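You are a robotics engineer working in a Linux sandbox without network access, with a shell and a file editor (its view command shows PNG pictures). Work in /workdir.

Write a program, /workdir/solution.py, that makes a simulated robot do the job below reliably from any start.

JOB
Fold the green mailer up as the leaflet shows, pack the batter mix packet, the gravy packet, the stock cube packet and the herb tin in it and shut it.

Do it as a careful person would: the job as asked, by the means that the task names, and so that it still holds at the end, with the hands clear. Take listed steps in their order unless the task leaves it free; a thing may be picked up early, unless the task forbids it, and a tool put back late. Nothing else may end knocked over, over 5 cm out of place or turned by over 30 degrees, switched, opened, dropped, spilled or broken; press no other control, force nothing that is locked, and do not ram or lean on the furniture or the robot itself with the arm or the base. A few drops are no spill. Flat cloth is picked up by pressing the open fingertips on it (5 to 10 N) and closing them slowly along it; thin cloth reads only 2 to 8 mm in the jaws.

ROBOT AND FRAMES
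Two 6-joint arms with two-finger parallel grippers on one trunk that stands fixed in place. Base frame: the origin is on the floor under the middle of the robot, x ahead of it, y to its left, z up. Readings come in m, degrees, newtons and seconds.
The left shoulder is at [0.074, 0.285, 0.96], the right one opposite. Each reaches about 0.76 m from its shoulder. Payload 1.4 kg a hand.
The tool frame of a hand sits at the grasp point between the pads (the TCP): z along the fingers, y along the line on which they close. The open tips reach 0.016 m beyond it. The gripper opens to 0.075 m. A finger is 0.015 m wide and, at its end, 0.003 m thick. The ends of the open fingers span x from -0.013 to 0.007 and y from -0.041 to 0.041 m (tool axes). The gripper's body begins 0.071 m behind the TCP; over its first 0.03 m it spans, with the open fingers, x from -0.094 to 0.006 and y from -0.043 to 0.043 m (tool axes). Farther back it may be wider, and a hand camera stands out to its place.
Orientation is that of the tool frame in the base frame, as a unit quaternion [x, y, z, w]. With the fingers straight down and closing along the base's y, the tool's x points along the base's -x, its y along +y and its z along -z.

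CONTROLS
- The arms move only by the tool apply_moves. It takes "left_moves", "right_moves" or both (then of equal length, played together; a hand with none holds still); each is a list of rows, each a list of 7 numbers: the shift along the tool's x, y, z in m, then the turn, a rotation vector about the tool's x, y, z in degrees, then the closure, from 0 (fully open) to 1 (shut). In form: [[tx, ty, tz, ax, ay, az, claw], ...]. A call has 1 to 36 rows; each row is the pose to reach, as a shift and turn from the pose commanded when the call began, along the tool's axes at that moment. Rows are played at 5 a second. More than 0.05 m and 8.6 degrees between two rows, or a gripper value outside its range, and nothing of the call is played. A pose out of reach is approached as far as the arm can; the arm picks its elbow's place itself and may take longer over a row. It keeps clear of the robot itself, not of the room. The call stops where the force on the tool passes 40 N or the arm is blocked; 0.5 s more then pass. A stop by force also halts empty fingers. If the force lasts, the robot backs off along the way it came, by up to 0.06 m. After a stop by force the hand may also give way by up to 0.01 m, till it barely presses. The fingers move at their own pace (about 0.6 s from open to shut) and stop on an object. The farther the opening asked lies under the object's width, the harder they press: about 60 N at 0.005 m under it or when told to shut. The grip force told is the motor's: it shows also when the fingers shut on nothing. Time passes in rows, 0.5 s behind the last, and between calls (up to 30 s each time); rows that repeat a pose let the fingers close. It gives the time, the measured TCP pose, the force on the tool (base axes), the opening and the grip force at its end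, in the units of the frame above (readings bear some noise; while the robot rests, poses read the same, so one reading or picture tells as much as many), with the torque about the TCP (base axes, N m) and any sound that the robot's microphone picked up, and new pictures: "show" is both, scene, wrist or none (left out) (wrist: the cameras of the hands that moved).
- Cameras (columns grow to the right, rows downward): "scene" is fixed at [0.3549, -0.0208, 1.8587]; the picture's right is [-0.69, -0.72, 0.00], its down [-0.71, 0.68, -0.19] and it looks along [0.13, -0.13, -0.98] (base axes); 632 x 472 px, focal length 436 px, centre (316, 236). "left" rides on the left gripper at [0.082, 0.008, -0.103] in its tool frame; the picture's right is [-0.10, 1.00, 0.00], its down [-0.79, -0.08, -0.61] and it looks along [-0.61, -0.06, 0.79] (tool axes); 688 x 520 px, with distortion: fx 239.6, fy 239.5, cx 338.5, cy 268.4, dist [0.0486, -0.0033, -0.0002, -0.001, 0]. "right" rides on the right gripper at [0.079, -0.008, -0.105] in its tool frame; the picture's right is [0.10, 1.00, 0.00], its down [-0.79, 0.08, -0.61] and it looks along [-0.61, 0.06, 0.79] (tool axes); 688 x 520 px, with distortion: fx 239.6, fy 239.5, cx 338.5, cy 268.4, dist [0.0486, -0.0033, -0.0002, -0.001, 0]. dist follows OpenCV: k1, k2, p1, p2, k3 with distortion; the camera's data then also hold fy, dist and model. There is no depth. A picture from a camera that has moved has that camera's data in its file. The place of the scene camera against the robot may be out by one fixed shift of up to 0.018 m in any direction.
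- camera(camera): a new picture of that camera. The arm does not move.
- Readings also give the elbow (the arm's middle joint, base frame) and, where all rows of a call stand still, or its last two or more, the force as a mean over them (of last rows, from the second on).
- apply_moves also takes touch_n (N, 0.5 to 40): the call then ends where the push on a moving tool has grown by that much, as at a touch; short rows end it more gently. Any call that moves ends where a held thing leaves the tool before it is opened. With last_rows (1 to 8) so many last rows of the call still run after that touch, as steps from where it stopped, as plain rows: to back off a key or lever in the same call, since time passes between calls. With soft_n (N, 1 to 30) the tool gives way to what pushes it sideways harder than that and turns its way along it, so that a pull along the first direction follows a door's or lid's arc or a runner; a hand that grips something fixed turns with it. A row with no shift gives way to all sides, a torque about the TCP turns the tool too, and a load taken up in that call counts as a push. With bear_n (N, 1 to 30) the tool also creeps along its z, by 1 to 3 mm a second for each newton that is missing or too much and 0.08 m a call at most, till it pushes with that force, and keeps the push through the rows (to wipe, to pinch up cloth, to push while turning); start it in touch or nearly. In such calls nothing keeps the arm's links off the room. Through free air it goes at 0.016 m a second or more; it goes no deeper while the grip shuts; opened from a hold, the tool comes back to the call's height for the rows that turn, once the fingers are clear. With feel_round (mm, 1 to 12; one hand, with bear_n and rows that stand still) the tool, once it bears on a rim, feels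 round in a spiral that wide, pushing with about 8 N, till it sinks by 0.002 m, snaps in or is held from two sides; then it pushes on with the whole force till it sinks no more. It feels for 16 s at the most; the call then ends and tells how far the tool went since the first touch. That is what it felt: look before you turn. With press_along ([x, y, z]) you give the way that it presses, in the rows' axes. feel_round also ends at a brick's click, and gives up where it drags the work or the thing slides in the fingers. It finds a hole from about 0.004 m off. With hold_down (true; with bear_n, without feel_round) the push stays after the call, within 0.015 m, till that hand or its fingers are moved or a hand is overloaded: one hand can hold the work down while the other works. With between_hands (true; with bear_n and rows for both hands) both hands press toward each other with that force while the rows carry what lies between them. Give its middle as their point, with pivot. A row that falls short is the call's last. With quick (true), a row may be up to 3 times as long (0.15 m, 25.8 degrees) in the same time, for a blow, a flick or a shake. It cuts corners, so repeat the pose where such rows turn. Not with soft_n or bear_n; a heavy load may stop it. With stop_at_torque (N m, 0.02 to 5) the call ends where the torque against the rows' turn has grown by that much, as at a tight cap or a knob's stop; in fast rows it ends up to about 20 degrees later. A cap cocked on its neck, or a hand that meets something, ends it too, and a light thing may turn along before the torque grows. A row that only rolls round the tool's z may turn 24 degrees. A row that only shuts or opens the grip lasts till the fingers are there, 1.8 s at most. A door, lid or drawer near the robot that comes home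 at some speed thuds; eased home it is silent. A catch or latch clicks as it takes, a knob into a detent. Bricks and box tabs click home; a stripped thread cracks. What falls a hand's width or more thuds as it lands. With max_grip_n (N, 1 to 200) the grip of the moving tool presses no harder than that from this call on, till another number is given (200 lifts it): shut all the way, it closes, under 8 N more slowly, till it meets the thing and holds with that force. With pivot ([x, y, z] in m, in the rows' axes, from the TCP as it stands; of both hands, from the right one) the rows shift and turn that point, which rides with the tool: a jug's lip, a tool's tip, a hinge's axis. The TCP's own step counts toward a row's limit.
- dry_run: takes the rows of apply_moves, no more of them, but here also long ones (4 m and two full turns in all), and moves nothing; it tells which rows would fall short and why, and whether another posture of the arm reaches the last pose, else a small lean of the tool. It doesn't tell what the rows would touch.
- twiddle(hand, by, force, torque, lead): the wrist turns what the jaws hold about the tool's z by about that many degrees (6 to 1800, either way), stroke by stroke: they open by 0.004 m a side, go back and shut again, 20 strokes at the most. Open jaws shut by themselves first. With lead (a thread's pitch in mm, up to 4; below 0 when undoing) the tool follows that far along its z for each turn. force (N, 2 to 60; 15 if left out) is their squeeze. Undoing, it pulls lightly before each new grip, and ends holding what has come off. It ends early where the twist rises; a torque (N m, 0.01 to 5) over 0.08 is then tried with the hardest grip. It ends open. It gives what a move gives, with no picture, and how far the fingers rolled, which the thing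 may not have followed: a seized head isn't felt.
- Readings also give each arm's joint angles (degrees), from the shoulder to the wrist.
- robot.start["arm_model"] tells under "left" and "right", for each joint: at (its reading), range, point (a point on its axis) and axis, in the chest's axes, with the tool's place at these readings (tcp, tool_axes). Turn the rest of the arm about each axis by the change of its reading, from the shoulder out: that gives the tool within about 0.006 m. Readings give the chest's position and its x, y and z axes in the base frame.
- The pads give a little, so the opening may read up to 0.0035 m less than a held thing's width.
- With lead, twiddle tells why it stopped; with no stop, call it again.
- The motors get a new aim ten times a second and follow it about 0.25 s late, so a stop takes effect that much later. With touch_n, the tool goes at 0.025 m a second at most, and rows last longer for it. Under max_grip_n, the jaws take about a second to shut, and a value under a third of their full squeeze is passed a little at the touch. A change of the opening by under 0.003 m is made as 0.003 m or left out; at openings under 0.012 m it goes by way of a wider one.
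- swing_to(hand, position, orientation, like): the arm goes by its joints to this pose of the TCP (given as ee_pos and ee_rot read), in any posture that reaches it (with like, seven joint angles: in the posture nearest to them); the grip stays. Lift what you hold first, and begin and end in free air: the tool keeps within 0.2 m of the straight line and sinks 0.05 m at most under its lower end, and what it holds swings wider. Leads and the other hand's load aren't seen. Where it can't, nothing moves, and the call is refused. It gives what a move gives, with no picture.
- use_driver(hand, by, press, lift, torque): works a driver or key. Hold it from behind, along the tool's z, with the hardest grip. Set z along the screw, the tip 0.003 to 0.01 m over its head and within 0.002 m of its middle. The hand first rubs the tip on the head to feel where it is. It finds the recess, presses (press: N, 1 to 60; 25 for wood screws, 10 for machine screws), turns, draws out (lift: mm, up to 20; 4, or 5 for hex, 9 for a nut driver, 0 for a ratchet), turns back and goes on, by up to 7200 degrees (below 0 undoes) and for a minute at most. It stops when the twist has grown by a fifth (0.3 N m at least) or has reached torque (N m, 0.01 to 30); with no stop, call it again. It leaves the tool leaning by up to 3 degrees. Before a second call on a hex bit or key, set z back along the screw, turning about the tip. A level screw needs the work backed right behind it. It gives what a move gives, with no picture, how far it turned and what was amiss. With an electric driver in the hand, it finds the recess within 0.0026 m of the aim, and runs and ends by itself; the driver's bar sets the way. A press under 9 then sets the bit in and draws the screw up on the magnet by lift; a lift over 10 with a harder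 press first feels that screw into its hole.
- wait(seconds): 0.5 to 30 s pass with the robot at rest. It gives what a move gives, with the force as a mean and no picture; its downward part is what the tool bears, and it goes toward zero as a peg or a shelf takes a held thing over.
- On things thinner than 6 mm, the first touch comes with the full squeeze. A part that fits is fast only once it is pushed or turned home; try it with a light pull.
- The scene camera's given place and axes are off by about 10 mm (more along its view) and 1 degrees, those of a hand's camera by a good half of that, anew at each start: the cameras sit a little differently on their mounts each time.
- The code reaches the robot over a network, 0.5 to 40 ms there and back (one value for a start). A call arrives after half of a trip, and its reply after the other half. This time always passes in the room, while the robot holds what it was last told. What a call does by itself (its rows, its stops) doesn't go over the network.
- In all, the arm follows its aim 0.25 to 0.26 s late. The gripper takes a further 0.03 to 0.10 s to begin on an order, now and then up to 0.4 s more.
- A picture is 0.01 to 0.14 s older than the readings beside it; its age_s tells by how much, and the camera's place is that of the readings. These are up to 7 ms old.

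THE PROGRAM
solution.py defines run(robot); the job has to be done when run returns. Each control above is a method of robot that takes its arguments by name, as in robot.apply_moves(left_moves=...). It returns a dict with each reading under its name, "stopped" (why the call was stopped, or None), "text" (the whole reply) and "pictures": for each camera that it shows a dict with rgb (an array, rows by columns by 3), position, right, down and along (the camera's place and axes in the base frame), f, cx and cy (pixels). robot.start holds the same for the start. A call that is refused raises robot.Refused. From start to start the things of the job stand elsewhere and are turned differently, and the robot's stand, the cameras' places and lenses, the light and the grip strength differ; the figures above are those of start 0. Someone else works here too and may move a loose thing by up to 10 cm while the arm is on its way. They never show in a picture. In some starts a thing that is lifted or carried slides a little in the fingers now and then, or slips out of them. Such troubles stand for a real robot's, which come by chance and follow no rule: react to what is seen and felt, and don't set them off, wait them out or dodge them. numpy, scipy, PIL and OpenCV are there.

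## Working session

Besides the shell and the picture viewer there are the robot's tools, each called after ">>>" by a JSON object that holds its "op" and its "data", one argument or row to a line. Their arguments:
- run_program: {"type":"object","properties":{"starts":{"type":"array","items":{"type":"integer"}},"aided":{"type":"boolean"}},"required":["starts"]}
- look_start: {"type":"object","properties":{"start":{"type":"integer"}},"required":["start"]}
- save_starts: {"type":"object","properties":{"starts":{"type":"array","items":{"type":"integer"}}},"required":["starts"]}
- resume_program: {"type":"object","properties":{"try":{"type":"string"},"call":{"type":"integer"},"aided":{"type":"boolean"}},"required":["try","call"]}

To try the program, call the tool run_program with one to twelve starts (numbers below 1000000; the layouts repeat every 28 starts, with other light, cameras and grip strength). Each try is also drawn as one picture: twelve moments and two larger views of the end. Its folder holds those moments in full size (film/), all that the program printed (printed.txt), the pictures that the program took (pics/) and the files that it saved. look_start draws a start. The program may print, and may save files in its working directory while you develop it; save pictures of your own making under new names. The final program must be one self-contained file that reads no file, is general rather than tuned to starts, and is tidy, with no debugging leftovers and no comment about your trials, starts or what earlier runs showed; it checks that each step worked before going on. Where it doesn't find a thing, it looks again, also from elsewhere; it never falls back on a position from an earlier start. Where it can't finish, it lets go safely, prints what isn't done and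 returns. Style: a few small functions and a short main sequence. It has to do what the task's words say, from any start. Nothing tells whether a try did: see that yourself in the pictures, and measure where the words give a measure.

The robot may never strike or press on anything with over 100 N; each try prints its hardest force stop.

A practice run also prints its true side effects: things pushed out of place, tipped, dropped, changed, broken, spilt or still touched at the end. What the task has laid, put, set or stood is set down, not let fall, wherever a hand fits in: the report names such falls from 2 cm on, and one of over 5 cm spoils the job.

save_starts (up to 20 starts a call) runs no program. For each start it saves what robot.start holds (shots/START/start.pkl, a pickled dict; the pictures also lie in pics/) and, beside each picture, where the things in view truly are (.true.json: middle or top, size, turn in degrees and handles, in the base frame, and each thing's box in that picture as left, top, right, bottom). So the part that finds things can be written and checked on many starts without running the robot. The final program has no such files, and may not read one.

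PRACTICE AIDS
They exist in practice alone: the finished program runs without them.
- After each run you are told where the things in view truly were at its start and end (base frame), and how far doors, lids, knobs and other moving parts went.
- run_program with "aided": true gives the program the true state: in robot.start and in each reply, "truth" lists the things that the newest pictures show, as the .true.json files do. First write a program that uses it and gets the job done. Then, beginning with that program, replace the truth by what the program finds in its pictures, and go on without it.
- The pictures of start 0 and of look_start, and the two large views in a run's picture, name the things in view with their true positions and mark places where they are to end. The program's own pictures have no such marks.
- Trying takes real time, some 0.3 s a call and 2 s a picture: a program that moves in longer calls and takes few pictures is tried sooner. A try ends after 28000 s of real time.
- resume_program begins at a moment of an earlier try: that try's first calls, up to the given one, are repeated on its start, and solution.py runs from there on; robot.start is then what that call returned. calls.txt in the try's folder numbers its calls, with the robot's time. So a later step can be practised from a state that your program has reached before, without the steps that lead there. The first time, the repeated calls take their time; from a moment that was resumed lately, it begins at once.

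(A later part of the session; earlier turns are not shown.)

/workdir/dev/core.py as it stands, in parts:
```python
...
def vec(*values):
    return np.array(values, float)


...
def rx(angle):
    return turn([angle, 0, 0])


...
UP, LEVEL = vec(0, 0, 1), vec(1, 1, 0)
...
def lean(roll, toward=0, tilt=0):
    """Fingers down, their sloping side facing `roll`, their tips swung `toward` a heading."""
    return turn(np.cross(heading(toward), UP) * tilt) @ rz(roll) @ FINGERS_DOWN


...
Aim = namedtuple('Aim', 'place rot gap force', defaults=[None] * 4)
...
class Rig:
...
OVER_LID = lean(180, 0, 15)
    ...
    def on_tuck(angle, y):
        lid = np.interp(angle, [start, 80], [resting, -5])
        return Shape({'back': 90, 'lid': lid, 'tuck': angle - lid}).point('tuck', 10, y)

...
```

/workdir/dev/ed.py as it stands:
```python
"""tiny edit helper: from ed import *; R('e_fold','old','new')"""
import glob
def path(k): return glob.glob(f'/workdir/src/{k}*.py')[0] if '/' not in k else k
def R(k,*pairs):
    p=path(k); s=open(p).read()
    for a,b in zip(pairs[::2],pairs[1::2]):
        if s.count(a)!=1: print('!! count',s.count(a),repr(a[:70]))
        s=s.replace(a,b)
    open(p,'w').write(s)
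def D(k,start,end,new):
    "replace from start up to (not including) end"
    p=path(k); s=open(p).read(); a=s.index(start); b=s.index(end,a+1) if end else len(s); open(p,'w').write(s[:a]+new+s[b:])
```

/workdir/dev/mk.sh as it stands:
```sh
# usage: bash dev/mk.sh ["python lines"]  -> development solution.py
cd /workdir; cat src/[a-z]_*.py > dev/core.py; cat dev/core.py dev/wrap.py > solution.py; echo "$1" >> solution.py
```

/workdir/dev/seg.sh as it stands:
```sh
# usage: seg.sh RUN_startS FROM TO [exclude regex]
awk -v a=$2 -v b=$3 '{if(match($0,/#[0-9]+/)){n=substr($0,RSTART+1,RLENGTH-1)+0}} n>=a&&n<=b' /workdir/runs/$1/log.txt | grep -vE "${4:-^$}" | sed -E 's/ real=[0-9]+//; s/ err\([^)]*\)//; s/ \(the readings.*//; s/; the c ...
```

>>> {"op": "resume_program", "data": {
  "try": "128_start82",
  "call": 717,
  "aided": true
}}

```text
start 82: the program ran to its end; ended at 1260 s after 217 calls; force stops 0; side effects: none; picture: runs/129_start82/film.png
truly, at the start (base frame, m): green mailer middle [0.388, 0.104, 0.741], turned -56.0 degrees; batter mix packet middle [0.546, -0.287, 0.755], turned -73.0 degrees; green mailer inside top [0.391, 0.106, 0.743], turned -56.0 degrees; gravy packet middle [0.474, -0.305, 0.754], turned -78.0 degrees; stock cube packet middle [0.402, -0.323, 0.753], turned -74.0 degrees; herb tin middle [0.331, -0.342, 0.754], turned -79.0 degrees; green mailer front wall middle [0.306, 0.049, 0.741], turned to 0.0 degrees (shut 90.0, open 0.0); green mailer left front ear middle [0.231, 0.161, 0.741], turned to -0.0 degrees (shut 90.0, open 0.0); green mailer right front ear middle [0.382, -0.062, 0.741], turned to -0.0 degrees (shut 90.0, open 0.0); green mailer left outer wall middle [0.309, 0.221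, 0.741], turned to 0.0 degrees (shut 90.0, open 0.0); green mailer right outer wall middle [0.466, -0.013, 0.741], turned to 0.0 degrees (shut 90.0, open 0.0); green mailer left wall top middle [0.289, 0.251, 0.741], turned to 0.0 degrees (shut 90.0, open 0.0); green mailer right wall top middle [0.486, -0.043, 0.741], turned to 0.0 degrees (shut 90.0, open 0.0); small steel tray middle [0.441, -0.314, 0.746], turned -76.0 degrees; green mailer back wall middle [0.47, 0.159, 0.741], turned to -0.0 degrees (shut 90.0, open 0.0); green mailer left inner wall middle [0.269, 0.28, 0.741], turned to 0.0 degrees (shut 90.0, open 0.0)
truly, at the end (base frame, m): green mailer middle [0.396, 0.18, 0.741], turned -91.0 degrees; batter mix packet middle [0.38, 0.208, 0.754], turned 88.0 degrees; green mailer inside top [0.4, 0.18, 0.743], turned -91.0 degrees; gravy packet middle [0.429, 0.137, 0.753], turned 89.0 degrees; stock cube packet middle [0.436, 0.221, 0.752], turned 88.0 degrees; herb tin middle [0.372, 0.129, 0.753], turned 89.0 degrees; green mailer left lid wing middle [0.439, 0.275, 0.872], turned to 92.1 degrees (shut 90.0, open 0.0); green mailer left wall top middle [0.399, 0.285, 0.807], turned to 82.1 degrees (shut 90.0, open 0.0); green mailer left outer wall middle [0.399, 0.288, 0.774], turned to 89.6 degrees (shut 90.0, open 0.0); green mailer left inner wall middle [0.399, 0.281, 0.775], turned to 97.2 degrees (shut 90.0, open 0.0); green mailer left front ear middle [0.362, 0.286, 0.773], turned to 89.6 degrees (shut 90.0, open 0.0); green mailer right wall top middle [0.394, 0.075, 0.807], turned to 82.4 degrees (shut 90.0, open 0.0); green mailer right lid wing middle [0.434, 0.081, 0.872], turned to 88.4 degrees (shut 90.0, open 0.0); green mailer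 tuck flap middle [0.437, 0.179, 0.955], turned to 47.2 degrees (shut 90.0, open 0.0); green mailer lid middle [0.461, 0.178, 0.871], turned to 1.6 degrees (shut 90.0, open 0.0); green mailer right outer wall middle [0.394, 0.071, 0.774], turned to 89.6 degrees (shut 90.0, open 0.0)
truly, parts that move: green mailer front wall turns from 90 (shut) to 0 (open) degrees: 0 at the start, 0 to 153.9 on the way, 89.5 at the end; green mailer left front ear turns from 90 (shut) to 0 (open) degrees: -0 at the start, -54.6 to 157.2 on the way, 89.6 at the end; green mailer right front ear turns from 90 (shut) to 0 (open) degrees: -0 at the start, -52.2 to 153.8 on the way, 89.6 at the end; green mailer left outer wall turns from 90 (shut) to 0 (open) degrees: 0 at the start, 0 to 90.4 on the way, 89.6 at the end; green mailer right outer wall turns from 90 (shut) to 0 (open) degrees: 0 at the start, 0 to 90.4 on the way, 89.6 at the end; green mailer left wall top turns from 90 (shut) to 0 (open) degrees: 0 at the start, 0 to 99.6 on the way, 82.1 at the end; green mailer right wall top turns from 90 (shut) to 0 (open) degrees: 0 at the start, 0 to 99.7 on the way, 82.4 at the end; green mailer back wall turns from 90 (shut) to 0 (open) degrees: -0 at the start, -0 to 150.7 on the way, 90.1 at the end
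== #934 crease_tuck 3 t=1260 real=2316
```

```bash
cd /workdir; bash dev/seg.sh 129_start82 717 850 'grip_front|bear_down|hold_right|^     #(7[0-9][0-9]|80[0-9])' | sed -E 's/ r\(10[0-9] 2[0-9] 6[0-9]\) e\([^)]*\) F\([^)]*\) g0//' | cut -c1-130
```

```text
== #717 fold_flaps right 0 t=958
#719 LOOK l 0.87 d(-1 1 0)
#722 grip l(-77 -64 42) e(3 3 1) F(1 0 3) g3 M+(-2 3 -1 t0)
#725 LOOK r 0.82 d(3 -2 1)
#728 crease_wing r(118 74 140) e(4 6 7) F(5 -3 3) g46 
#729 grip r(116 72 140) e(2 4 7) F(5 -3 4) g2 RW=3
#735 crease_wing r(92 58 137) e(-6 7 3) F(0 1 6) g2 
#736 crease_wing r(101 66 138) e(-7 11 5) F(-1 2 1) g2 
#737 withdraw<crease_wing r(101 66 138) e(-7 12 5) F(-1 2 0) g2 
#741 LOOK r 0.86 d(2 -9 0)
#743 fold_flap r(149 69 129) e(1 -4 -2) F(0 -3 0) g0 
#751 fold_flap r(61 68 130) e(0 -2 -3) F(2 -4 0) g0 
#753 fold_flap r(109 35 127) e(4 7 -3) F(-1 1 0) g0 
#754 fold_flap r(130 14 202) e(-3 5 4) F(-1 1 -1) g0 
#762 LOOK slr 0.83 at(390 188 -88) Tk~-0/-9 RW~90/88
== #762 fold_flaps left 0 t=1021
#764 LOOK r 0.81 d(2 1 1)
#768 grip r(71 -67 42) e(-1 0 0) F(2 0 3) g3
#771 LOOK l 0.68 d(-9 -3 2)
#774 crease_wing l(-122 84 142) e(-8 11 10) F(-9 2 11) g46 
#775 grip l(-117 82 142) e(-3 8 10) F(-8 2 12) g2 M+(2 2 -2 t0) LW=2
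#781 crease_wing l(-97 58 139) e(1 7 5) F(-2 2 6) g2 
#782 crease_wing l(-107 65 140) e(1 10 6) F(-1 -1 1) g2 
#787 LOOK l 0.92 d(1 -10 -1)
#789 fold_flap l(-149 72 130) e(0 -2 -1) F(0 0 1) g0 
#797 fold_flap l(-61 66 130) e(2 -2 -4) F(-1 -4 0) g0 
#799 fold_flap l(-109 34 127) e(-4 5 -4) F(1 -1 0) g0 
#800 fold_flap l(-127 5 198) e(-1 1 -2) F(0 0 0) g0 
#808 LOOK slr 0.81 at(398 182 -91) Tk~-4/-16 LW~93/92
== #808 STEP fold the tuck flap and shut the lid t=1088
== #808 swing_lid_shut 0 t=1088
== #808 crease_tuck 0 t=1088
#810 LOOK r 0.87 d(2 2 1)
#819 LOOK l 0.82 d(-1 1 0)
     #820 l(-88 70 235) e(1 -3 -1) F(-1 3 0) g52
     #821 l(-46 73 218) e(0 -1 -2) F(-1 2 0) g52
     #822 l(-3 76 211) e(1 1 -1) F(0 3 1) g52
     #823 l(9 77 211) e(-1 1 2) F(-1 1 0) g52
#823 crease_tuck l(9 77 211) e(-1 1 2) F(-1 1 0) g52 
#824 grip l(9 75 210) e(-1 -1 1) F(-2 1 3) g2 Tk=11
     #825 l(8 60 209) e(-2 -13 1) F(-2 0 7) g2 Lid=2 Tk=17
     #826 l(8 67 206) e(-2 -3 -1) F(-1 -1 6) g2 Lid=-2 Tk=36
     #827 l(8 68 203) e(-2 0 -1) F(0 -1 5) g2 Tk=51
     #828 l(8 65 200) e(-2 -1 -2) F(0 -2 5) g2 Tk=63
     #829 l(9 65 196) e(-1 0 -4) F(-2 -1 5) g2 Tk=76
     #830 l(9 62 194) e(-1 -2 -4) F(-1 -1 4) g2 Tk=84
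     #831 l(9 62 194) e(-1 -2 -4) F(-3 -1 3) g2
#831 crease_tuck l(9 62 194) e(-1 -2 -4) F(-3 -1 3) g2 
     #832 l(8 64 202) e(-2 -1 -1) F(-1 -1 0) g2 Tk=64
#832 crease_tuck l(8 64 202) e(-2 -1 -1) F(-1 -1 0) g2 
#833 grip l(9 63 201) e(-1 -2 -1) F(1 0 -1) g46 Tk=43
     #834 l(8 52 199) e(-2 -2 -5) F(0 1 0) g46 Lid=2
     #835 l(10 43 195) e(0 -2 -3) F(0 0 2) g46 Tk=50
     #836 l(9 36 179) e(-1 -3 -8) F(0 0 3) g46 Lid=5 Tk=60
     #837 l(9 37 178) e(-1 0 0) F(0 1 3) g46
     #838 l(9 38 176) e(-1 2 6) F(0 1 3) g46 Tk=64
     #839 l(10 42 174) e(0 4 12) F(0 -1 5) g46 Tk=65
     #840 l(10 43 173) e(0 3 14) F(-1 -1 6) g46
     #841 l(10 43 172) e(0 3 14) F(-1 -2 6) g46
#841 crease_tuck l(10 43 172) e(0 3 14) F(-1 -2 6) g46 
     #843 l(10 44 203) e(0 -1 2) F(1 0 -2) g46 Lid=2 Tk=43
#843 crease_tuck l(10 44 203) e(0 -1 2) F(1 0 -2) g46 
     #844 l(10 44 202) e(0 -2 2) F(2 0 -1) g46
     #845 l(-1 8 227) e(1 3 11) F(1 1 0) g46
     #846 r(99 27 66) e(-1 -1 -2) F(2 0 6) g0
     #847 r(98 31 149) e(-3 2 6) F(2 0 -1) g0
```

```bash
cd /workdir/dev; python3 - <<'E'
from ed import *
R('e',"arm.side * 114, 198)","arm.side * 119, 200)","lean(inward, inward, 25), gap)","lean(inward, inward, 36), gap)",
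"""    def on_tuck(angle, y):
        lid = np.interp(angle, [start, 80], [resting, -5])
""","""    def on_tuck(angle, y, lid):
""",
"        return Aim(on_tuck(angle, 274.7), rx(angle) @ OVER_LID, gap, -press * UP)",
"        return Aim(on_tuck(angle, 274.7, np.interp(angle, [start, 80], [resting, -5])), rx(angle) @ OVER_LID, gap,\n                   -press * UP)",
"on_tuck(angle, 319) - rx(max(angle, 70)) @ vec(0, -2, 24)","on_tuck(angle, 319, resting + np.interp(angle, [80, 120], [4, -1])) - rx(max(angle, 70)) @ vec(0, -2, 21)")
E
cd ..; bash dev/mk.sh "RESUME='/workdir/runs/128_start82/st/717.pkl'; VERBOSE=('crease_tuck','swing'); STOP=r' 2\$'"
```

```text
(no output)
```

>>> {"op": "resume_program", "data": {
  "try": "128_start82",
  "call": 717,
  "aided": true
}}

```text
start 82: the program ran to its end; ended at 1206 s after 177 calls; force stops 0; side effects: none; picture: runs/130_start82/film.png
truly, at the start (base frame, m): green mailer middle [0.388, 0.104, 0.741], turned -56.0 degrees; batter mix packet middle [0.546, -0.287, 0.755], turned -73.0 degrees; green mailer inside top [0.391, 0.106, 0.743], turned -56.0 degrees; gravy packet middle [0.474, -0.305, 0.754], turned -78.0 degrees; stock cube packet middle [0.402, -0.323, 0.753], turned -74.0 degrees; herb tin middle [0.331, -0.342, 0.754], turned -79.0 degrees; green mailer front wall middle [0.306, 0.049, 0.741], turned to 0.0 degrees (shut 90.0, open 0.0); green mailer left front ear middle [0.231, 0.161, 0.741], turned to -0.0 degrees (shut 90.0, open 0.0); green mailer right front ear middle [0.382, -0.062, 0.741], turned to -0.0 degrees (shut 90.0, open 0.0); green mailer left outer wall middle [0.309, 0.221, 0.741], turned to 0.0 degrees (shut 90.0, open 0.0); green mailer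 right outer wall middle [0.466, -0.013, 0.741], turned to 0.0 degrees (shut 90.0, open 0.0); green mailer left wall top middle [0.289, 0.251, 0.741], turned to 0.0 degrees (shut 90.0, open 0.0); green mailer right wall top middle [0.486, -0.043, 0.741], turned to 0.0 degrees (shut 90.0, open 0.0); small steel tray middle [0.441, -0.314, 0.746], turned -76.0 degrees; green mailer back wall middle [0.47, 0.159, 0.741], turned to -0.0 degrees (shut 90.0, open 0.0); green mailer left inner wall middle [0.269, 0.28, 0.741], turned to 0.0 degrees (shut 90.0, open 0.0)
truly, at the end (base frame, m): green mailer middle [0.393, 0.183, 0.741], turned -89.0 degrees; batter mix packet middle [0.376, 0.21, 0.754], turned 90.0 degrees; green mailer inside top [0.397, 0.183, 0.743], turned -89.0 degrees; gravy packet middle [0.427, 0.142, 0.753], turned 91.0 degrees; stock cube packet middle [0.431, 0.225, 0.752], turned 90.0 degrees; herb tin middle [0.371, 0.131, 0.753], turned 91.0 degrees; green mailer left lid wing middle [0.43, 0.281, 0.872], turned to 89.1 degrees (shut 90.0, open 0.0); green mailer left wall top middle [0.392, 0.288, 0.807], turned to 81.9 degrees (shut 90.0, open 0.0); green mailer left outer wall middle [0.392, 0.291, 0.774], turned to 89.6 degrees (shut 90.0, open 0.0); green mailer left inner wall middle [0.392, 0.284, 0.775], turned to 97.4 degrees (shut 90.0, open 0.0); green mailer left front ear middle [0.355, 0.288, 0.773], turned to 89.6 degrees (shut 90.0, open 0.0); green mailer right lid wing middle [0.432, 0.084, 0.872], turned to 84.3 degrees (shut 90.0, open 0.0); green mailer right wall top middle [0.394, 0.078, 0.807], turned to 81.6 degrees (shut 90.0, open 0.0); green mailer tuck flap middle [0.43, 0.183, 0.955], turned to 45.8 degrees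 (shut 90.0, open 0.0); green mailer lid middle [0.455, 0.183, 0.871], turned to 1.7 degrees (shut 90.0, open 0.0); green mailer right outer wall middle [0.394, 0.074, 0.774], turned to 89.6 degrees (shut 90.0, open 0.0)
truly, parts that move: green mailer front wall turns from 90 (shut) to 0 (open) degrees: 0 at the start, 0 to 90.3 on the way, 89.4 at the end; green mailer left front ear turns from 90 (shut) to 0 (open) degrees: -0 at the start, -0 to 89.6 on the way, 89.6 at the end; green mailer right front ear turns from 90 (shut) to 0 (open) degrees: -0 at the start, -0 to 90 on the way, 89.6 at the end; green mailer left outer wall turns from 90 (shut) to 0 (open) degrees: 0 at the start, 0 to 89.6 on the way, 89.6 at the end; green mailer right outer wall turns from 90 (shut) to 0 (open) degrees: 0 at the start, 0 to 90.4 on the way, 89.6 at the end; green mailer left wall top turns from 90 (shut) to 0 (open) degrees: 0 at the start, 0 to 81.9 on the way, 81.9 at the end; green mailer right wall top turns from 90 (shut) to 0 (open) degrees: 0 at the start, 0 to 81.6 on the way, 81.6 at the end; green mailer back wall turns from 90 (shut) to 0 (open) degrees: -0 at the start, -0 to 91.1 on the way, 91 at the end
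== #894 crease_tuck 2 t=1206 real=581
```

```bash
cd /workdir; bash dev/seg.sh 130_start82 717 900 'grip_front|bear_down|hold_right|^     #(7[0-9][0-9]|8[012][0-9])|fold_flap |LOOK [lr] |^     #[0-9]+ r' | sed -E 's/ r\((10|9)[0-9] 2[0-9] 6[0-9]\) e\([^)]*\) F\([^)]*\) g0//' | cut -c1-130
```

```text
== #717 fold_flaps right 0 t=958
#722 grip l(-77 -63 42) e(3 3 1) F(0 -1 5) g3 M+(-2 4 -1 t0)
#728 crease_wing r(117 69 137) e(-2 1 2) F(2 -3 0) g46 
#729 grip r(117 69 137) e(-2 1 2) F(1 -3 1) g2
#735 crease_wing r(98 48 137) e(-1 2 2) F(0 -1 2) g2 RW=85 
#736 crease_wing r(110 53 138) e(-1 2 3) F(-1 1 2) g2 RW=50 
#739 withdraw<crease_wing r(130 30 190) e(-3 5 6) F(-2 1 0) g30 RW=43 
#757 withdraw<fold_flaps l(-76 -69 116) e(2 2 -1) F(0 -1 -2) g30 Lid=-1 
#762 LOOK slr 0.85 at(390 188 -88) RW~85/84
== #762 fold_flaps left 0 t=1021
#768 grip r(70 -66 42) e(-2 1 0) F(1 -1 2) g3 M+(0 2 1 t0)
#774 crease_wing l(-118 73 134) e(1 1 -1) F(0 0 0) g46 
#775 grip l(-117 72 133) e(2 0 -2) F(-1 0 1) g2
#781 crease_wing l(-103 51 138) e(-5 3 2) F(-4 4 -2) g2 Lid=-3 LW=86 
#782 crease_wing l(-114 57 134) e(-3 4 -2) F(-1 0 -2) g2 LW=50 
#785 withdraw<crease_wing l(-134 30 186) e(-1 2 1) F(1 -1 -1) g30 Tk=-8 LW=44 
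#803 withdraw<fold_flaps r(69 -69 118) e(0 0 2) F(1 0 0) g30 Lid=-1 
#808 LOOK slr 0.80 at(395 184 -89) LW~90/89
== #808 STEP fold the tuck flap and shut the lid t=1089
== #808 swing_lid_shut 0 t=1089
== #808 crease_tuck 0 t=1089
#823 crease_tuck l(9 74 212) e(-1 1 3) F(1 1 -1) g52 
#824 grip l(9 72 210) e(-1 -1 0) F(-1 1 5) g2 Tk=10
     #830 l(9 62 194) e(-1 -2 -3) F(-2 -1 4) g2 Tk=84
     #831 l(9 62 194) e(-1 -2 -3) F(-2 -2 4) g2
#831 crease_tuck l(9 62 194) e(-1 -2 -3) F(-2 -2 4) g2 
     #832 l(8 63 202) e(-2 -2 -1) F(-1 -2 0) g2 Tk=63
#832 crease_tuck l(8 63 202) e(-2 -2 -1) F(-1 -2 0) g2 
#833 grip l(9 62 202) e(-1 -3 -1) F(1 0 -2) g46 Tk=43
     #834 l(8 49 203) e(-2 0 -2) F(0 1 0) g46 Lid=1
     #835 l(10 32 205) e(0 -1 -1) F(-1 1 0) g46
     #836 l(9 20 182) e(-1 -5 -12) F(0 1 2) g46 Lid=6 Tk=62
     #837 l(9 21 182) e(-1 0 -1) F(0 -1 3) g46
     #838 l(10 24 178) e(0 0 4) F(-1 0 3) g46 Tk=65
     #839 l(11 32 176) e(1 3 10) F(-1 -2 5) g46 Tk=68
     #840 l(12 42 174) e(2 7 17) F(0 -1 6) g46 Lid=3
     #841 l(12 42 173) e(2 6 17) F(-1 -1 5) g46
#841 crease_tuck l(12 42 173) e(2 6 17) F(-1 -1 5) g46 
     #843 l(8 30 207) e(-2 0 5) F(0 -1 -1) g46 Tk=43
#843 crease_tuck l(8 30 207) e(-2 0 5) F(0 -1 -1) g46 
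     #844 l(8 30 207) e(-2 0 5) F(1 0 -1) g46
     #845 l(-1 -6 230) e(0 4 13) F(0 0 0) g46
#852 LOOK slr 0.81 at(395 184 -89) Tk~45/43
== #852 crease_tuck 1 t=1147
     #864 l(-95 26 227) e(0 -3 0) F(-1 -1 1) g52 r(104 22 59) e(4 0 -8) F(2 0 18) g0
     #865 l(-59 45 216) e(1 1 0) F(0 0 1) g52 r(104 22 59) e(4 0 -8) F(2 -1 18) g0
     #866 l(-18 52 210) e(0 2 1) F(-1 0 1) g52 r(104 22 59) e(4 0 -8) F(2 0 18) g0
     #867 l(7 55 203) e(-3 0 -3) F(0 -1 0) g52 r(104 22 59) e(4 0 -8) F(2 0 18) g0
#867 crease_tuck l(7 55 203) e(-3 0 -3) F(0 -1 0) g52 
#868 grip l(7 54 201) e(-3 -1 -4) F(-1 -1 0) g2 Tk=46
     #869 l(6 57 197) e(-4 -2 -6) F(-2 -1 6) g2 r(104 22 59) e(4 0 -9) F(1 -1 18) g0 Tk=61
     #870 l(7 62 193) e(-3 0 -6) F(-2 -1 5) g2 r(104 22 59) e(4 0 -9) F(2 -1 17) g0 Lid=-3 Tk=79
     #871 l(7 62 193) e(-3 -2 -5) F(-2 -1 4) g2 r(104 22 59) e(4 0 -9) F(2 -1 18) g0 Tk=84
     #872 l(7 62 193) e(-3 -2 -5) F(-3 -2 4) g2 r(104 22 59) e(4 0 -9) F(1 0 18) g0
#872 crease_tuck l(7 62 193) e(-3 -2 -5) F(-3 -2 4) g2 
     #873 l(6 57 200) e(-4 -1 -3) F(-1 0 0) g2 r(104 22 59) e(4 0 -9) F(2 0 19) g0 Lid=0 Tk=61
#873 crease_tuck l(6 57 200) e(-4 -1 -3) F(-1 0 0) g2 
#874 grip l(9 56 200) e(-1 -3 -3) F(1 -1 -1) g46 Tk=46
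     #875 l(9 43 199) e(-1 -2 -5) F(0 1 0) g46 r(104 22 59) e(4 0 -9) F(1 0 19) g0
     #876 l(10 32 206) e(0 1 1) F(0 1 0) g46 r(104 22 59) e(4 0 -9) F(1 0 19) g0
     #877 l(9 17 200) e(-1 -2 0) F(0 0 1) g46 r(104 22 59) e(4 0 -9) F(2 -1 18) g0 Lid=3 Tk=52
     #878 l(9 12 182) e(-1 -2 -6) F(-1 -1 3) g46 r(104 22 59) e(4 0 -9) F(2 0 19) g0 Tk=66
     #879 l(9 15 181) e(-1 2 3) F(0 0 4) g46 r(104 22 59) e(4 0 -9) F(1 -1 18) g0
     #880 l(11 19 178) e(1 2 9) F(-1 -1 5) g46 r(104 22 59) e(4 0 -9) F(1 0 18) g0 Tk=69
     #881 l(11 30 175) e(1 7 15) F(-2 -3 7) g46 r(104 22 59) e(4 0 -9) F(1 -1 19) g0 Tk=73
     #882 l(11 34 173) e(1 7 18) F(-1 -2 6) g46 r(104 22 59) e(4 0 -9) F(1 -1 18) g0 Lid=1 Tk=77
     #883 l(11 34 173) e(1 7 18) F(0 -1 8) g46 r(104 22 59) e(4 0 -9) F(1 -1 19) g0
#883 crease_tuck l(11 34 173) e(1 7 18) F(0 -1 8) g46 
     #885 l(9 20 206) e(-1 -1 5) F(-1 -1 -2) g46 r(104 22 59) e(4 0 -9) F(1 0 18) g0 Tk=46
#885 crease_tuck l(9 20 206) e(-1 -1 5) F(-1 -1 -2) g46 
     #886 l(9 20 206) e(-1 -1 5) F(0 0 -1) g46 r(104 22 59) e(4 0 -9) F(2 0 18) g0
     #887 l(0 -15 234) e(1 5 17) F(1 1 0) g46 r(104 22 59) e(4 0 -9) F(3 -1 20) g0
#887 withdraw<crease_tuck l(0 -15 234) e(1 5 17) F(1 1 0) g46 
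#894 LOOK slr 0.86 at(395 184 -89) Tk~45/46
== #894 crease_tuck 2 t=1206
```

```bash
cd /workdir; wc -l src/*.py; diff src_128/e_fold.py src/e_fold.py; for f in a_base b_model c_track d_rig f_pack g_main; do echo == $f; diff src_128/$f.py src/$f.py; done
```

```text
  183 src/a_base.py
  125 src/b_model.py
  333 src/c_track.py
  323 src/d_rig.py
  700 src/e_fold.py
  255 src/f_pack.py
   27 src/g_main.py
 1946 total
173a174,175
>     if force > 10 and arm.joints[2] < 31:
>         raise Stopped('the arm is stretched too far to press')
357,358c359,360
<     'left wing': ((-136, 195), 157, lean(110, 15, 38), lean(140, 80, 42)),
<     'right wing': ((136, 195), 162, lean(90, 180, 42), lean(55, 115, 42)),
---
>     'left wing': ((-136, 195), 155, lean(110, 15, 38), lean(140, 80, 42)),
>     'right wing': ((136, 195), 160, lean(90, 180, 42), lean(55, 115, 42)),
360a363
> WATCHING_WING = Aim(vec(170, -10, 170), lean(30, 170, 35), 0)
364,367c367
<     """Push a flap round its crease, far enough to spring back to a right angle.
< 
<     A wing is pushed low down at first, so that its crease gives before the lid's does.
<     """
---
>     """Push a flap round its crease, far enough to spring back to a right angle."""
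371,373c371,372
<         shape = rig.shape({name: angle, 'lid': lid + is_wing * np.interp(angle, [0, 25, 90, 155], [0, 6, 0, -18])})
<         lower = is_wing * np.interp(angle, [35, 85], [1, 0]) * vec(6 * arm.side, 21)
<         place, crease = shape.point(name, *spot - lower, -clear), shape.hinges[CREASES.index(name)][1]
---
>         shape = rig.shape({name: angle, 'lid': lid + is_wing * np.interp(angle, [90, 155], [0, -18])})
>         place, crease = shape.point(name, *spot, -clear), shape.hinges[CREASES.index(name)][1]
388a388,405
> def crease_wing(arm, name):
>     """Take a wing by its faces and twist it forward. A push on the uncreased wing might fold the lid instead."""
>     def at(angle, gap=0):
>         inward = 90 + (90 - angle) * arm.side
>         return Aim(rig.shape({name: angle}).point(name, arm.side * 119, 200),
>                    rx(rig.angle('lid')) @ lean(inward, inward, 36), gap)
> 
>     rig = arm.rig
>     astride = at(rig.angle(name), 46)
>     arm.approach(shifted(astride, arm.mirrored(65, 0, 45)))
>     arm.move(astride, step=15, track=3)
>     arm.grip(0, 40)
>     rig.expect(name, 42)
>     arm.move(*map(at, (25, 45, 65, 85)), turn_step=7, track=3, hold=3)
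>     arm.move(at(50), turn_step=8)
>     arm.withdraw(30, -60 * arm.aim().rot[:, 2])
> 
> 
394a412,413
>         if 'wing' in name and rig.angle(name) < 30:
>             crease_wing(arm, name)
410a430,434
> def fold_wings(rig):
>     rig.right.post = WATCHING_WING
>     fold_on_both_sides(rig, ['wing'])
> 
> 
596a621,624
> def lid_lowered(rig):
>     return rig.angle('back') + rig.angle('lid') - 90
> 
> 
598,602c626,636
<     """Take the tuck flap by its faces and twist it forward."""
<     def at(angle, gap=0, press=4):
<         lid = np.interp(angle, [40, 80], [0, -6])
<         shape = Shape({'back': 90, 'lid': lid, 'tuck': angle - lid})
<         return Aim(shape.point('tuck', 10, 274.7), rx(angle) @ OVER_LID, gap, -press * UP)
---
>     """Take the tuck flap by its faces and twist it forward, then bend it on down with the upper finger."""
>     def on_tuck(angle, y, lid):
>         return Shape({'back': 90, 'lid': lid, 'tuck': angle - lid}).point('tuck', 10, y)
> 
>     def twisting(angle, gap=0, press=4):
>         return Aim(on_tuck(angle, 274.7, np.interp(angle, [start, 80], [resting, -5])), rx(angle) @ OVER_LID, gap,
>                    -press * UP)
> 
>     def bending(angle, press=3):
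>         fingertip = on_tuck(angle, 319, resting + np.interp(angle, [80, 120], [4, -1])) - rx(max(angle, 70)) @ vec(0, -2, 21)
>         return Aim(fingertip - rx(70) @ vec(0, 23, 0), rx(70) @ OVER_LID, 46, -press * UP)
604c638,640
<     arm = rig.left
---
>     bring_to(rig, rig.spot)
>     arm, resting = rig.left, lid_lowered(rig)
>     start = np.clip(resting + rig.angle('tuck'), 8, 60)
606,608c642,644
<     astride = at(8, 52, 0)
<     arm.approach(shifted(astride, vec(-140, 0, 45)))
<     arm.move(Aim(astride.place + vec(-70, 0, 15)), astride, step=16, track=3)
---
>     astride = twisting(start, 52, 0)
>     arm.approach(shifted(astride, rx(start) @ vec(-140, 0, 45)))
>     arm.move(shifted(astride, rx(start) @ vec(-70, 0, 15)), astride, step=16, track=3)
610,611c646,650
<     rig.expect('tuck', 46)
<     arm.move(*map(at, np.linspace(18, 80 + 3 * effort, 6)), step=12, turn_step=6, track=3, hold=3)
---
>     rig.expect('tuck', 68)
>     arm.move(*map(twisting, np.linspace(start + 10, 80, 6)), step=12, turn_step=6, track=3, hold=3)
>     arm.move(twisting(60, 0, 0), turn_step=8, force_step=4)
>     arm.grip(46, rows=3)
>     arm.move(bending(50, 0), *map(bending, np.linspace(65, 120 + 3 * effort, 5)), step=8, track=2, most=2, hold=2)
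613,614c652,653
<     arm.move(at(55, 0, 0), turn_step=8, force_step=4)
<     arm.withdraw(30, -65 * arm.aim().rot[:, 2])
---
>     arm.move(bending(90, 1), bending(55, 0), step=12)
>     arm.withdraw(shift=-45 * arm.aim().rot[:, 2])
621c660
<         shape = Shape({'back': 90, 'lid': np.interp(angle, [50, 85, 140], [resting, lid + 3, lid]), 'tuck': angle})
---
>         shape = Shape({'back': 90, 'lid': np.interp(angle - start, [0, 30, 60], [resting, lid + 3, lid]), 'tuck': angle})
627c666,667
<         return Aim(shape.point('lid', 25, 224.7, -2) - rx(tilt) @ vec(0, gap / 2, 0), rx(tilt) @ OVER_LID, gap,
---
>         on_lid = shape.point('lid', 25, np.interp(angle - tilt, [0, 20], [232, 224.7]), -2)
>         return Aim(on_lid - rx(tilt) @ vec(0, gap / 2, 0), rx(tilt) @ OVER_LID, gap,
630,631c670,671
<     until(rig, lambda: rig.angle('tuck') > 35, crease_tuck)
<     arm, start, resting = rig.left, rig.angle('tuck'), rig.angle('back') + rig.angle('lid') - 90
---
>     until(rig, lambda: rig.angle('tuck') > 50 or lid_lowered(rig) > 35, crease_tuck)
>     arm, start, resting = rig.left, rig.angle('tuck'), lid_lowered(rig)
642,643c682,685
<     arm.move(*(folding(angle, np.interp(angle, [55, 90], [0, 5])) for angle in np.linspace(start + 20, 140, 6)),
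<              step=8, track=2)
---
>     arm.move(*(folding(angle, np.interp(angle, [55, 90], [0, 4])) for angle in np.linspace(start + 15, 128, 5)),
>              step=8, track=2, most=2)
>     if not -11 < arm.felt_place()[2] - arm.aim().place[2] < 18:
>         raise Stopped("the tuck flap didn't fold under")
658c700
<     until(rig, lambda: rig.angle('back') + rig.angle('lid') > 170, swing_lid_shut)
---
>     until(rig, lambda: lid_lowered(rig) > 80, swing_lid_shut)
== a_base
== b_model
== c_track
== d_rig
== f_pack
== g_main
13c13
<     ("fold the lid's wings", lambda rig: fold_on_both_sides(rig, ['wing'])),
---
>     ("fold the lid's wings", fold_wings),
```

```bash
cd /workdir; cat src/d_rig.py
```

```text
# ---------------------------------------------------------------- moving the arms

Aim = namedtuple('Aim', 'place rot gap force', defaults=[None] * 4)
NO_FORCE = vec(0, 0, 0)
WATCHING = {'left': Aim(vec(-170, -10, 170), lean(150, 10, 35), 0),
            'right': Aim(vec(200, -40, 150), lean(160, 170, 30), 0)}


def between(a, b, share):
    return Aim(a.place + share * (b.place - a.place), blend(a.rot, b.rot, share),
               a.gap + share * (b.gap - a.gap), a.force + share * (b.force - a.force))


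def shifted(aim, shift):
    return aim._replace(place=aim.place + shift)


def rows_needed(a, b, step, turn_step, force_step):
    return int(1 + 0.999 * max(np.linalg.norm(b.place - a.place) / step,
                               np.linalg.norm(turn_between(a.rot, b.rot)) / turn_step,
                               np.linalg.norm(b.force - a.force) / force_step))


def in_rows(starts, paths, *limits):
    """Cut the arms' paths into equally many rows. What an aim leaves out stays as it was."""
    rows = [starts]
    for k in range(max(map(len, paths.values()))):
        last = rows[-1]
        aims = {arm: Aim(*(old if new is None else np.array(new, float)
                           for old, new in zip(last[arm], path[min(k, len(path) - 1)])))
                for arm, path in paths.items()}
        count = max(rows_needed(last[arm], aims[arm], *limits) for arm in aims)
        rows += [{arm: between(last[arm], aims[arm], (n + 1) / count) for arm in aims} for n in range(count)]
    return rows[1:]


class Arm:
    """Leads a point of the tool through aims in the mailer's frame. An aim's force is what the point should exert."""

    def __init__(self, rig, hand):
        self.rig, self.hand, self.side, self.post = rig, hand, SIDE[hand], WATCHING[hand]
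        self.point, self.gap, self.adrift = FINGERTIP, min(self.opening(), FULL_GAP), False
        self.start_afresh()

    def start_afresh(self):
        self.joints = self.reading()
        self.told = Aim(*read_pose(self.rig.reply, self.hand), self.gap, NO_FORCE)
        self.force, self.trend, self.trim, self.anchor = NO_FORCE, np.zeros(6), np.zeros(6), None

    @property
    def other(self):
        return self.rig.arms[OTHER[self.hand]]

    def mirrored(self, x, y, z):
        """A place on this arm's side of the mailer."""
        return vec(self.side * x, y, z)

    def reading(self):
        return read_joints(self.rig.reply, self.hand)

    def opening(self):
        return self.rig.reply[self.hand + '_finger_gap'] * 1000

    def is_pressing(self):
        return self.force.any()

    def is_carrying(self):
        return self.gap == 0 and self.opening() > 10

    def errors(self, joints):
        return self.rig.tracker.joint_errors(self.hand, joints)

    def aim_at(self, joints):
        pose, axes = posture(self.hand, joints + self.errors(joints)), self.rig.axes()
        return Aim(self.rig.from_base(pose.tcp + pose.rot @ self.point), axes.T @ pose.rot, self.gap, self.force @ axes)

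    def aim(self):
        return self.aim_at(self.joints)

    def felt_place(self):
        return self.aim_at(self.reading()).place

    def from_shoulder(self, place):
        """How far off a place is, and in which direction."""
        away = place - self.rig.from_base(vec(60, -300 * self.side, 0))
        return np.hypot(*away[:2]), atan(away[1], away[0])

    def plain_joints(self, aim):
        return joints_for(self.hand, self.rig.to_base(aim.place - aim.rot @ self.point), self.rig.axes() @ aim.rot)

    def joints_at(self, aim):
        return nearest_joints(self.hand, self.rig.to_base(aim.place), self.rig.axes() @ aim.rot, self.point, self.errors)

    def lead_with(self, across=0.0):
        """Lead the middle between the fingertips from now on, or a point that far toward one of them."""
        self.point = FINGERTIP + vec(0, across, 0)

    def levers(self):
        pose = posture(self.hand, self.joints)
        return np.cross(pose.axes, pose.tcp + pose.rot @ self.point - pose.points)

    def order(self, aim):
        """The pose to ask for, so that the soft, sticky joints bring the point to the aim."""
        joints = self.joints_at(aim)
        self.trend = np.clip(self.trend + np.clip((joints - self.joints) / 0.3, -1, 1), -1, 1)
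        self.joints, self.gap, self.force = joints, aim.gap, self.rig.axes() @ aim.force
        return self.exerting(self.force)

    def exerting(self, force):
        friction = vec(0.35, 0.5 + 0.09 * abs(weight_torques(self.hand, self.joints)[1]), 0.6, 0.7, 0.65, 0.6)
        asked = self.joints + friction * self.trend + self.levers() @ force / JOINT_STIFFNESS + self.trim
        return Aim(*posture(self.hand, np.clip(asked, JOINT_LOW, JOINT_HIGH))[:2], self.gap, NO_FORCE)

    def hold_fast(self):
        """Keep the mailer here, against the other hand's pushes, till this hand is moved."""
        self.anchor = read_pose(self.rig.reply, self.hand)[0]

    def resist_drift(self):
        drift = (read_pose(self.rig.reply, self.hand)[0] - self.anchor) * LEVEL
        self.force = np.clip(self.force - 0.2 * (drift - np.clip(drift, -1, 1)), vec(-8, -8, -30), 8)

    def catch_up(self, most):
        """Ask for more where a joint trails, up to what makes a force of `most`."""
        limit = most * np.linalg.norm(self.levers(), axis=1) / JOINT_STIFFNESS + 0.7
        self.trim = np.clip(self.trim + 0.7 * (self.joints - self.reading()), -limit, limit)

    def row(self, order):
        shift = (order.place - self.told.place) @ self.told.rot / 1000
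        return np.r_[shift, turn_between(self.told.rot, order.rot), np.clip(1 - order.gap / FULL_GAP, 0, 1)].tolist()

    def move(self, *aims, **options):
        self.rig.move({self: aims}, **options)

    def grip(self, gap, force=None, rows=6):
        """Move the fingers alone."""
        self.gap = gap
        self.rig.play([{self: self.told._replace(gap=gap)}] * rows, force)

    def stay(self):
        """Tell the arm to stay where it is, so that it is known again what it was last told."""
        read = [self.rig.reply[self.hand + name] for name in ('_ee_pos', '_ee_rot', '_joint angles')]
        try:
            self.rig.robot.swing_to(hand=self.hand, position=read[0], orientation=read[1], like=read[2])
            self.adrift = False
        except self.rig.robot.Refused:
            self.adrift = True

    def crowding(self, aims, with_others=True):
        """A measure of how near the arm comes to its limits, the table and the trunk, the mailer and the other arm."""
        shape, total = self.rig.tracker.shape(), 0
        others, other_radii = arm_balls(self.other.hand, self.other.joints, self.other.gap)
        for aim in aims:
            joints = self.plain_joints(aim)
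            middles, radii = arm_balls(self.hand, joints, FULL_GAP if self.is_carrying() else aim.gap)
            distances = [middles[:, 2] - TABLE - 25, box_distance(middles, *TRUNK)]
            if with_others:
                distances += [shape.distance(middles), np.min(cdist(middles, others) - other_radii, axis=1)]
            room = np.min(distances - radii, axis=1)
            total += np.sum(np.maximum(25 - room, 0) ** 2) + 2 * np.clip(5 - joint_room(joints), 0, 14) ** 2
        return total

    def route(self, places, goal):
        """Aims through the places, the tool turning on the way as its joints would."""
        way = np.cumsum([0, *np.linalg.norm(np.diff(places, axis=0), axis=1) + 1])
        change = self.joints_at(goal) - self.joints
        shares = np.union1d(np.linspace(0, 1, int(2 + max(way[-1] / 35, abs(change).max() / 12))), way / way[-1])
        return [Aim(vec(*(np.interp(share * way[-1], way, column) for column in np.transpose(places))),
                    self.aim_at(self.joints + share * change).rot, goal.gap if share > 0.3 else self.gap, NO_FORCE)
                for share in shares[1:]]

    def travel(self, goal):
        """Go through free air by the roomiest of a few ways."""
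        start, end = self.aim().place, goal.place
        aside = self.mirrored(max(230, *self.side * vec(start[0], end[0])), -30, max(140, (start[2] + end[2]) / 2))
        wide = [vec(aside[0] + 70 * self.side, y, z + 40) for _, y, z in (start, end)]
        ways = [[], [aside], [start + 60 * UP, aside], [aside, end + 60 * UP], wide]
        for height in max(start[2], end[2]) + vec(0, 40, 90):
            ways.append([vec(*start[:2], height), vec(*end[:2], height)])
        routes = [self.route([start, *way, end], goal) for way in ways]
        touched = self.rig.touched
        self.move(*min(routes, key=lambda aims: self.crowding(aims) + 10 * len(aims)), step=40, turn_step=7.5, hold=2)
        self.rig.touched = touched

    def approach(self, goal):
        """Go near the work, and take a closer look from there."""
        self.travel(goal)
        self.rig.glance(self.hand)

    def withdraw(self, gap=None, shift=75 * UP):
        """Ease off, let go, and draw back."""
        self.move(Aim(force=NO_FORCE), force_step=6, hold=2)
        if gap:
            self.grip(gap, rows=3)
        self.move(shifted(self.aim(), shift), hold=0)

    def stand_back(self, rise=0):
        self.lead_with()
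        self.travel(shifted(self.post, rise * UP))
        if self.adrift:
            self.stay()
            self.start_afresh()


class Rig:
    """The robot, and what it knows of the mailer."""

    def __init__(self, robot):
        self.robot, self.reply = robot, robot.start
        self.tracker, self.touched, self.unsure = Tracker(), False, []
        self.spot, self.listening_to, self.clicks, self.set_in = None, None, Counter(), {}
        self.arms = {hand: Arm(self, hand) for hand in SIDE}
        self.left, self.right = self.arms.values()

    def axes(self):
        return rz(self.tracker.frame()[1])

    def to_base(self, place):
        return self.tracker.frame()[0] + place @ self.axes().T

    def from_base(self, place):
        return (place - self.tracker.frame()[0]) @ self.axes()

    def local(self, aim):
        """An aim in the base frame, with its height taken from the table, as one in the mailer's frame."""
        return aim._replace(place=self.from_base(aim.place + TABLE * UP), rot=self.axes().T @ aim.rot)

    def angle(self, crease):
        return self.tracker[crease][0]

    def shape(self, changes=()):
        """The mailer in its own frame, with some of its creases at other angles."""
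        return Shape({**self.tracker.angles(), **dict(changes)})

    def view(self, camera):
        return View(camera, self.robot.camera(camera=camera)['pictures'][camera], self.reply)

    def lens(self, view):
        eye, axes = self.tracker.lens(view)[0]
        return Lens(self.from_base(eye), self.axes().T @ axes)

    def expect(self, crease, angle):
        """Take a crease to be at this angle, till the next full look has tried the others too."""
        self.tracker.assume(crease, angle, 8)
        self.unsure.append(crease)

    def glance(self, hand):
        view = self.view(hand)
        if not self.tracker.update([view], [], self.touched):
            self.touched = True
            self.look()
        self.touched = False
        return view

    def look(self):
        """Fit the model to new pictures from the scene camera and from each hand that isn't pressing."""
        views = [self.view('scene')] + [self.view(hand) for hand, arm in self.arms.items() if not arm.is_pressing()]
        if not self.tracker.update(views, self.unsure, self.touched):
            raise Stopped("the pictures don't show the mailer as expected")
        self.touched, self.unsure = False, []
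        return views

    def wait(self, seconds):
        self.note(self.robot.wait(seconds=seconds))

    def note(self, reply):
        self.reply = reply
        self.clicks[self.listening_to] += reply.get('heard', '').count('click')

    def send(self, orders, grip):
        """Send rows of orders. Gives those that were left undone, and why."""
        paths = {arm: [row[arm] for row in orders] for arm in orders[0]}
        orders = in_rows({arm: arm.told for arm in paths}, paths, 48, 8.4, 1)
        while orders:
            moves = {arm.hand + '_moves': [arm.row(row[arm]) for row in orders[:36]] for arm in paths}
            self.note(self.robot.apply_moves(**moves, **{'max_grip_n': grip} if grip else {}))
            trouble = self.reply['stopped'] or ''.join(re.findall('out of reach.*', self.reply['text']))
            if trouble:
                rows = [*map(int, re.findall(r'row (\d+)', trouble)), len(orders)]
                return orders[min(rows) - 1:], trouble
            for arm in paths:
                arm.told = orders[:36][-1][arm]
            orders = orders[36:]
        return [], None

    def play(self, orders, grip=None):
        """Play rows of orders, going on after a passing hitch: card that gives in the jaws reads as a lost grip."""
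        for _ in range(4):
            wanted = {arm: arm.told for arm in self.arms.values()}
            orders, trouble = self.send(orders, grip)
            if not trouble:
                return
            if self.reply['stopped']:
                orders = [{**wanted, **row} for row in orders]
                self.left.adrift = self.right.adrift = True
            else:
                for arm in orders[0]:
                    arm.stay()
            for arm, order in orders[0].items():
                arm.told = Aim(*read_pose(self.reply, arm.hand), order.gap, NO_FORCE)
            if 'left the tool' not in trouble and 'out of reach' not in trouble:
                break
        for arm in orders[0]:
            arm.start_afresh()
        raise Stopped(trouble)

    def move(self, paths, step=25, turn_step=5, force_step=2, hold=1, track=0, most=4, keep=False, grip=None):
        """Lead the arms along their paths. With `track`, make up for their lag after every so many rows."""
        rows = in_rows({arm: arm.aim() for arm in paths}, paths, step, turn_step, force_step)
        rows += rows[-1:] * hold
        self.touched = True
        for arm in paths:
            arm.trim, arm.anchor = arm.trim * bool(track or keep), None
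        holders = [arm for arm in self.arms.values() if arm.anchor is not None and not grip]
        for first in range(0, len(rows), track or len(rows)):
            self.play([{**{arm: arm.order(aim) for arm, aim in row.items()},
                        **{arm: arm.exerting(arm.force - arm.other.force * LEVEL) for arm in holders}}
                       for row in rows[first:][:track or None]], grip)
            for arm in paths if track else ():
                arm.catch_up(most)
            for arm in holders:
                arm.resist_drift()
```

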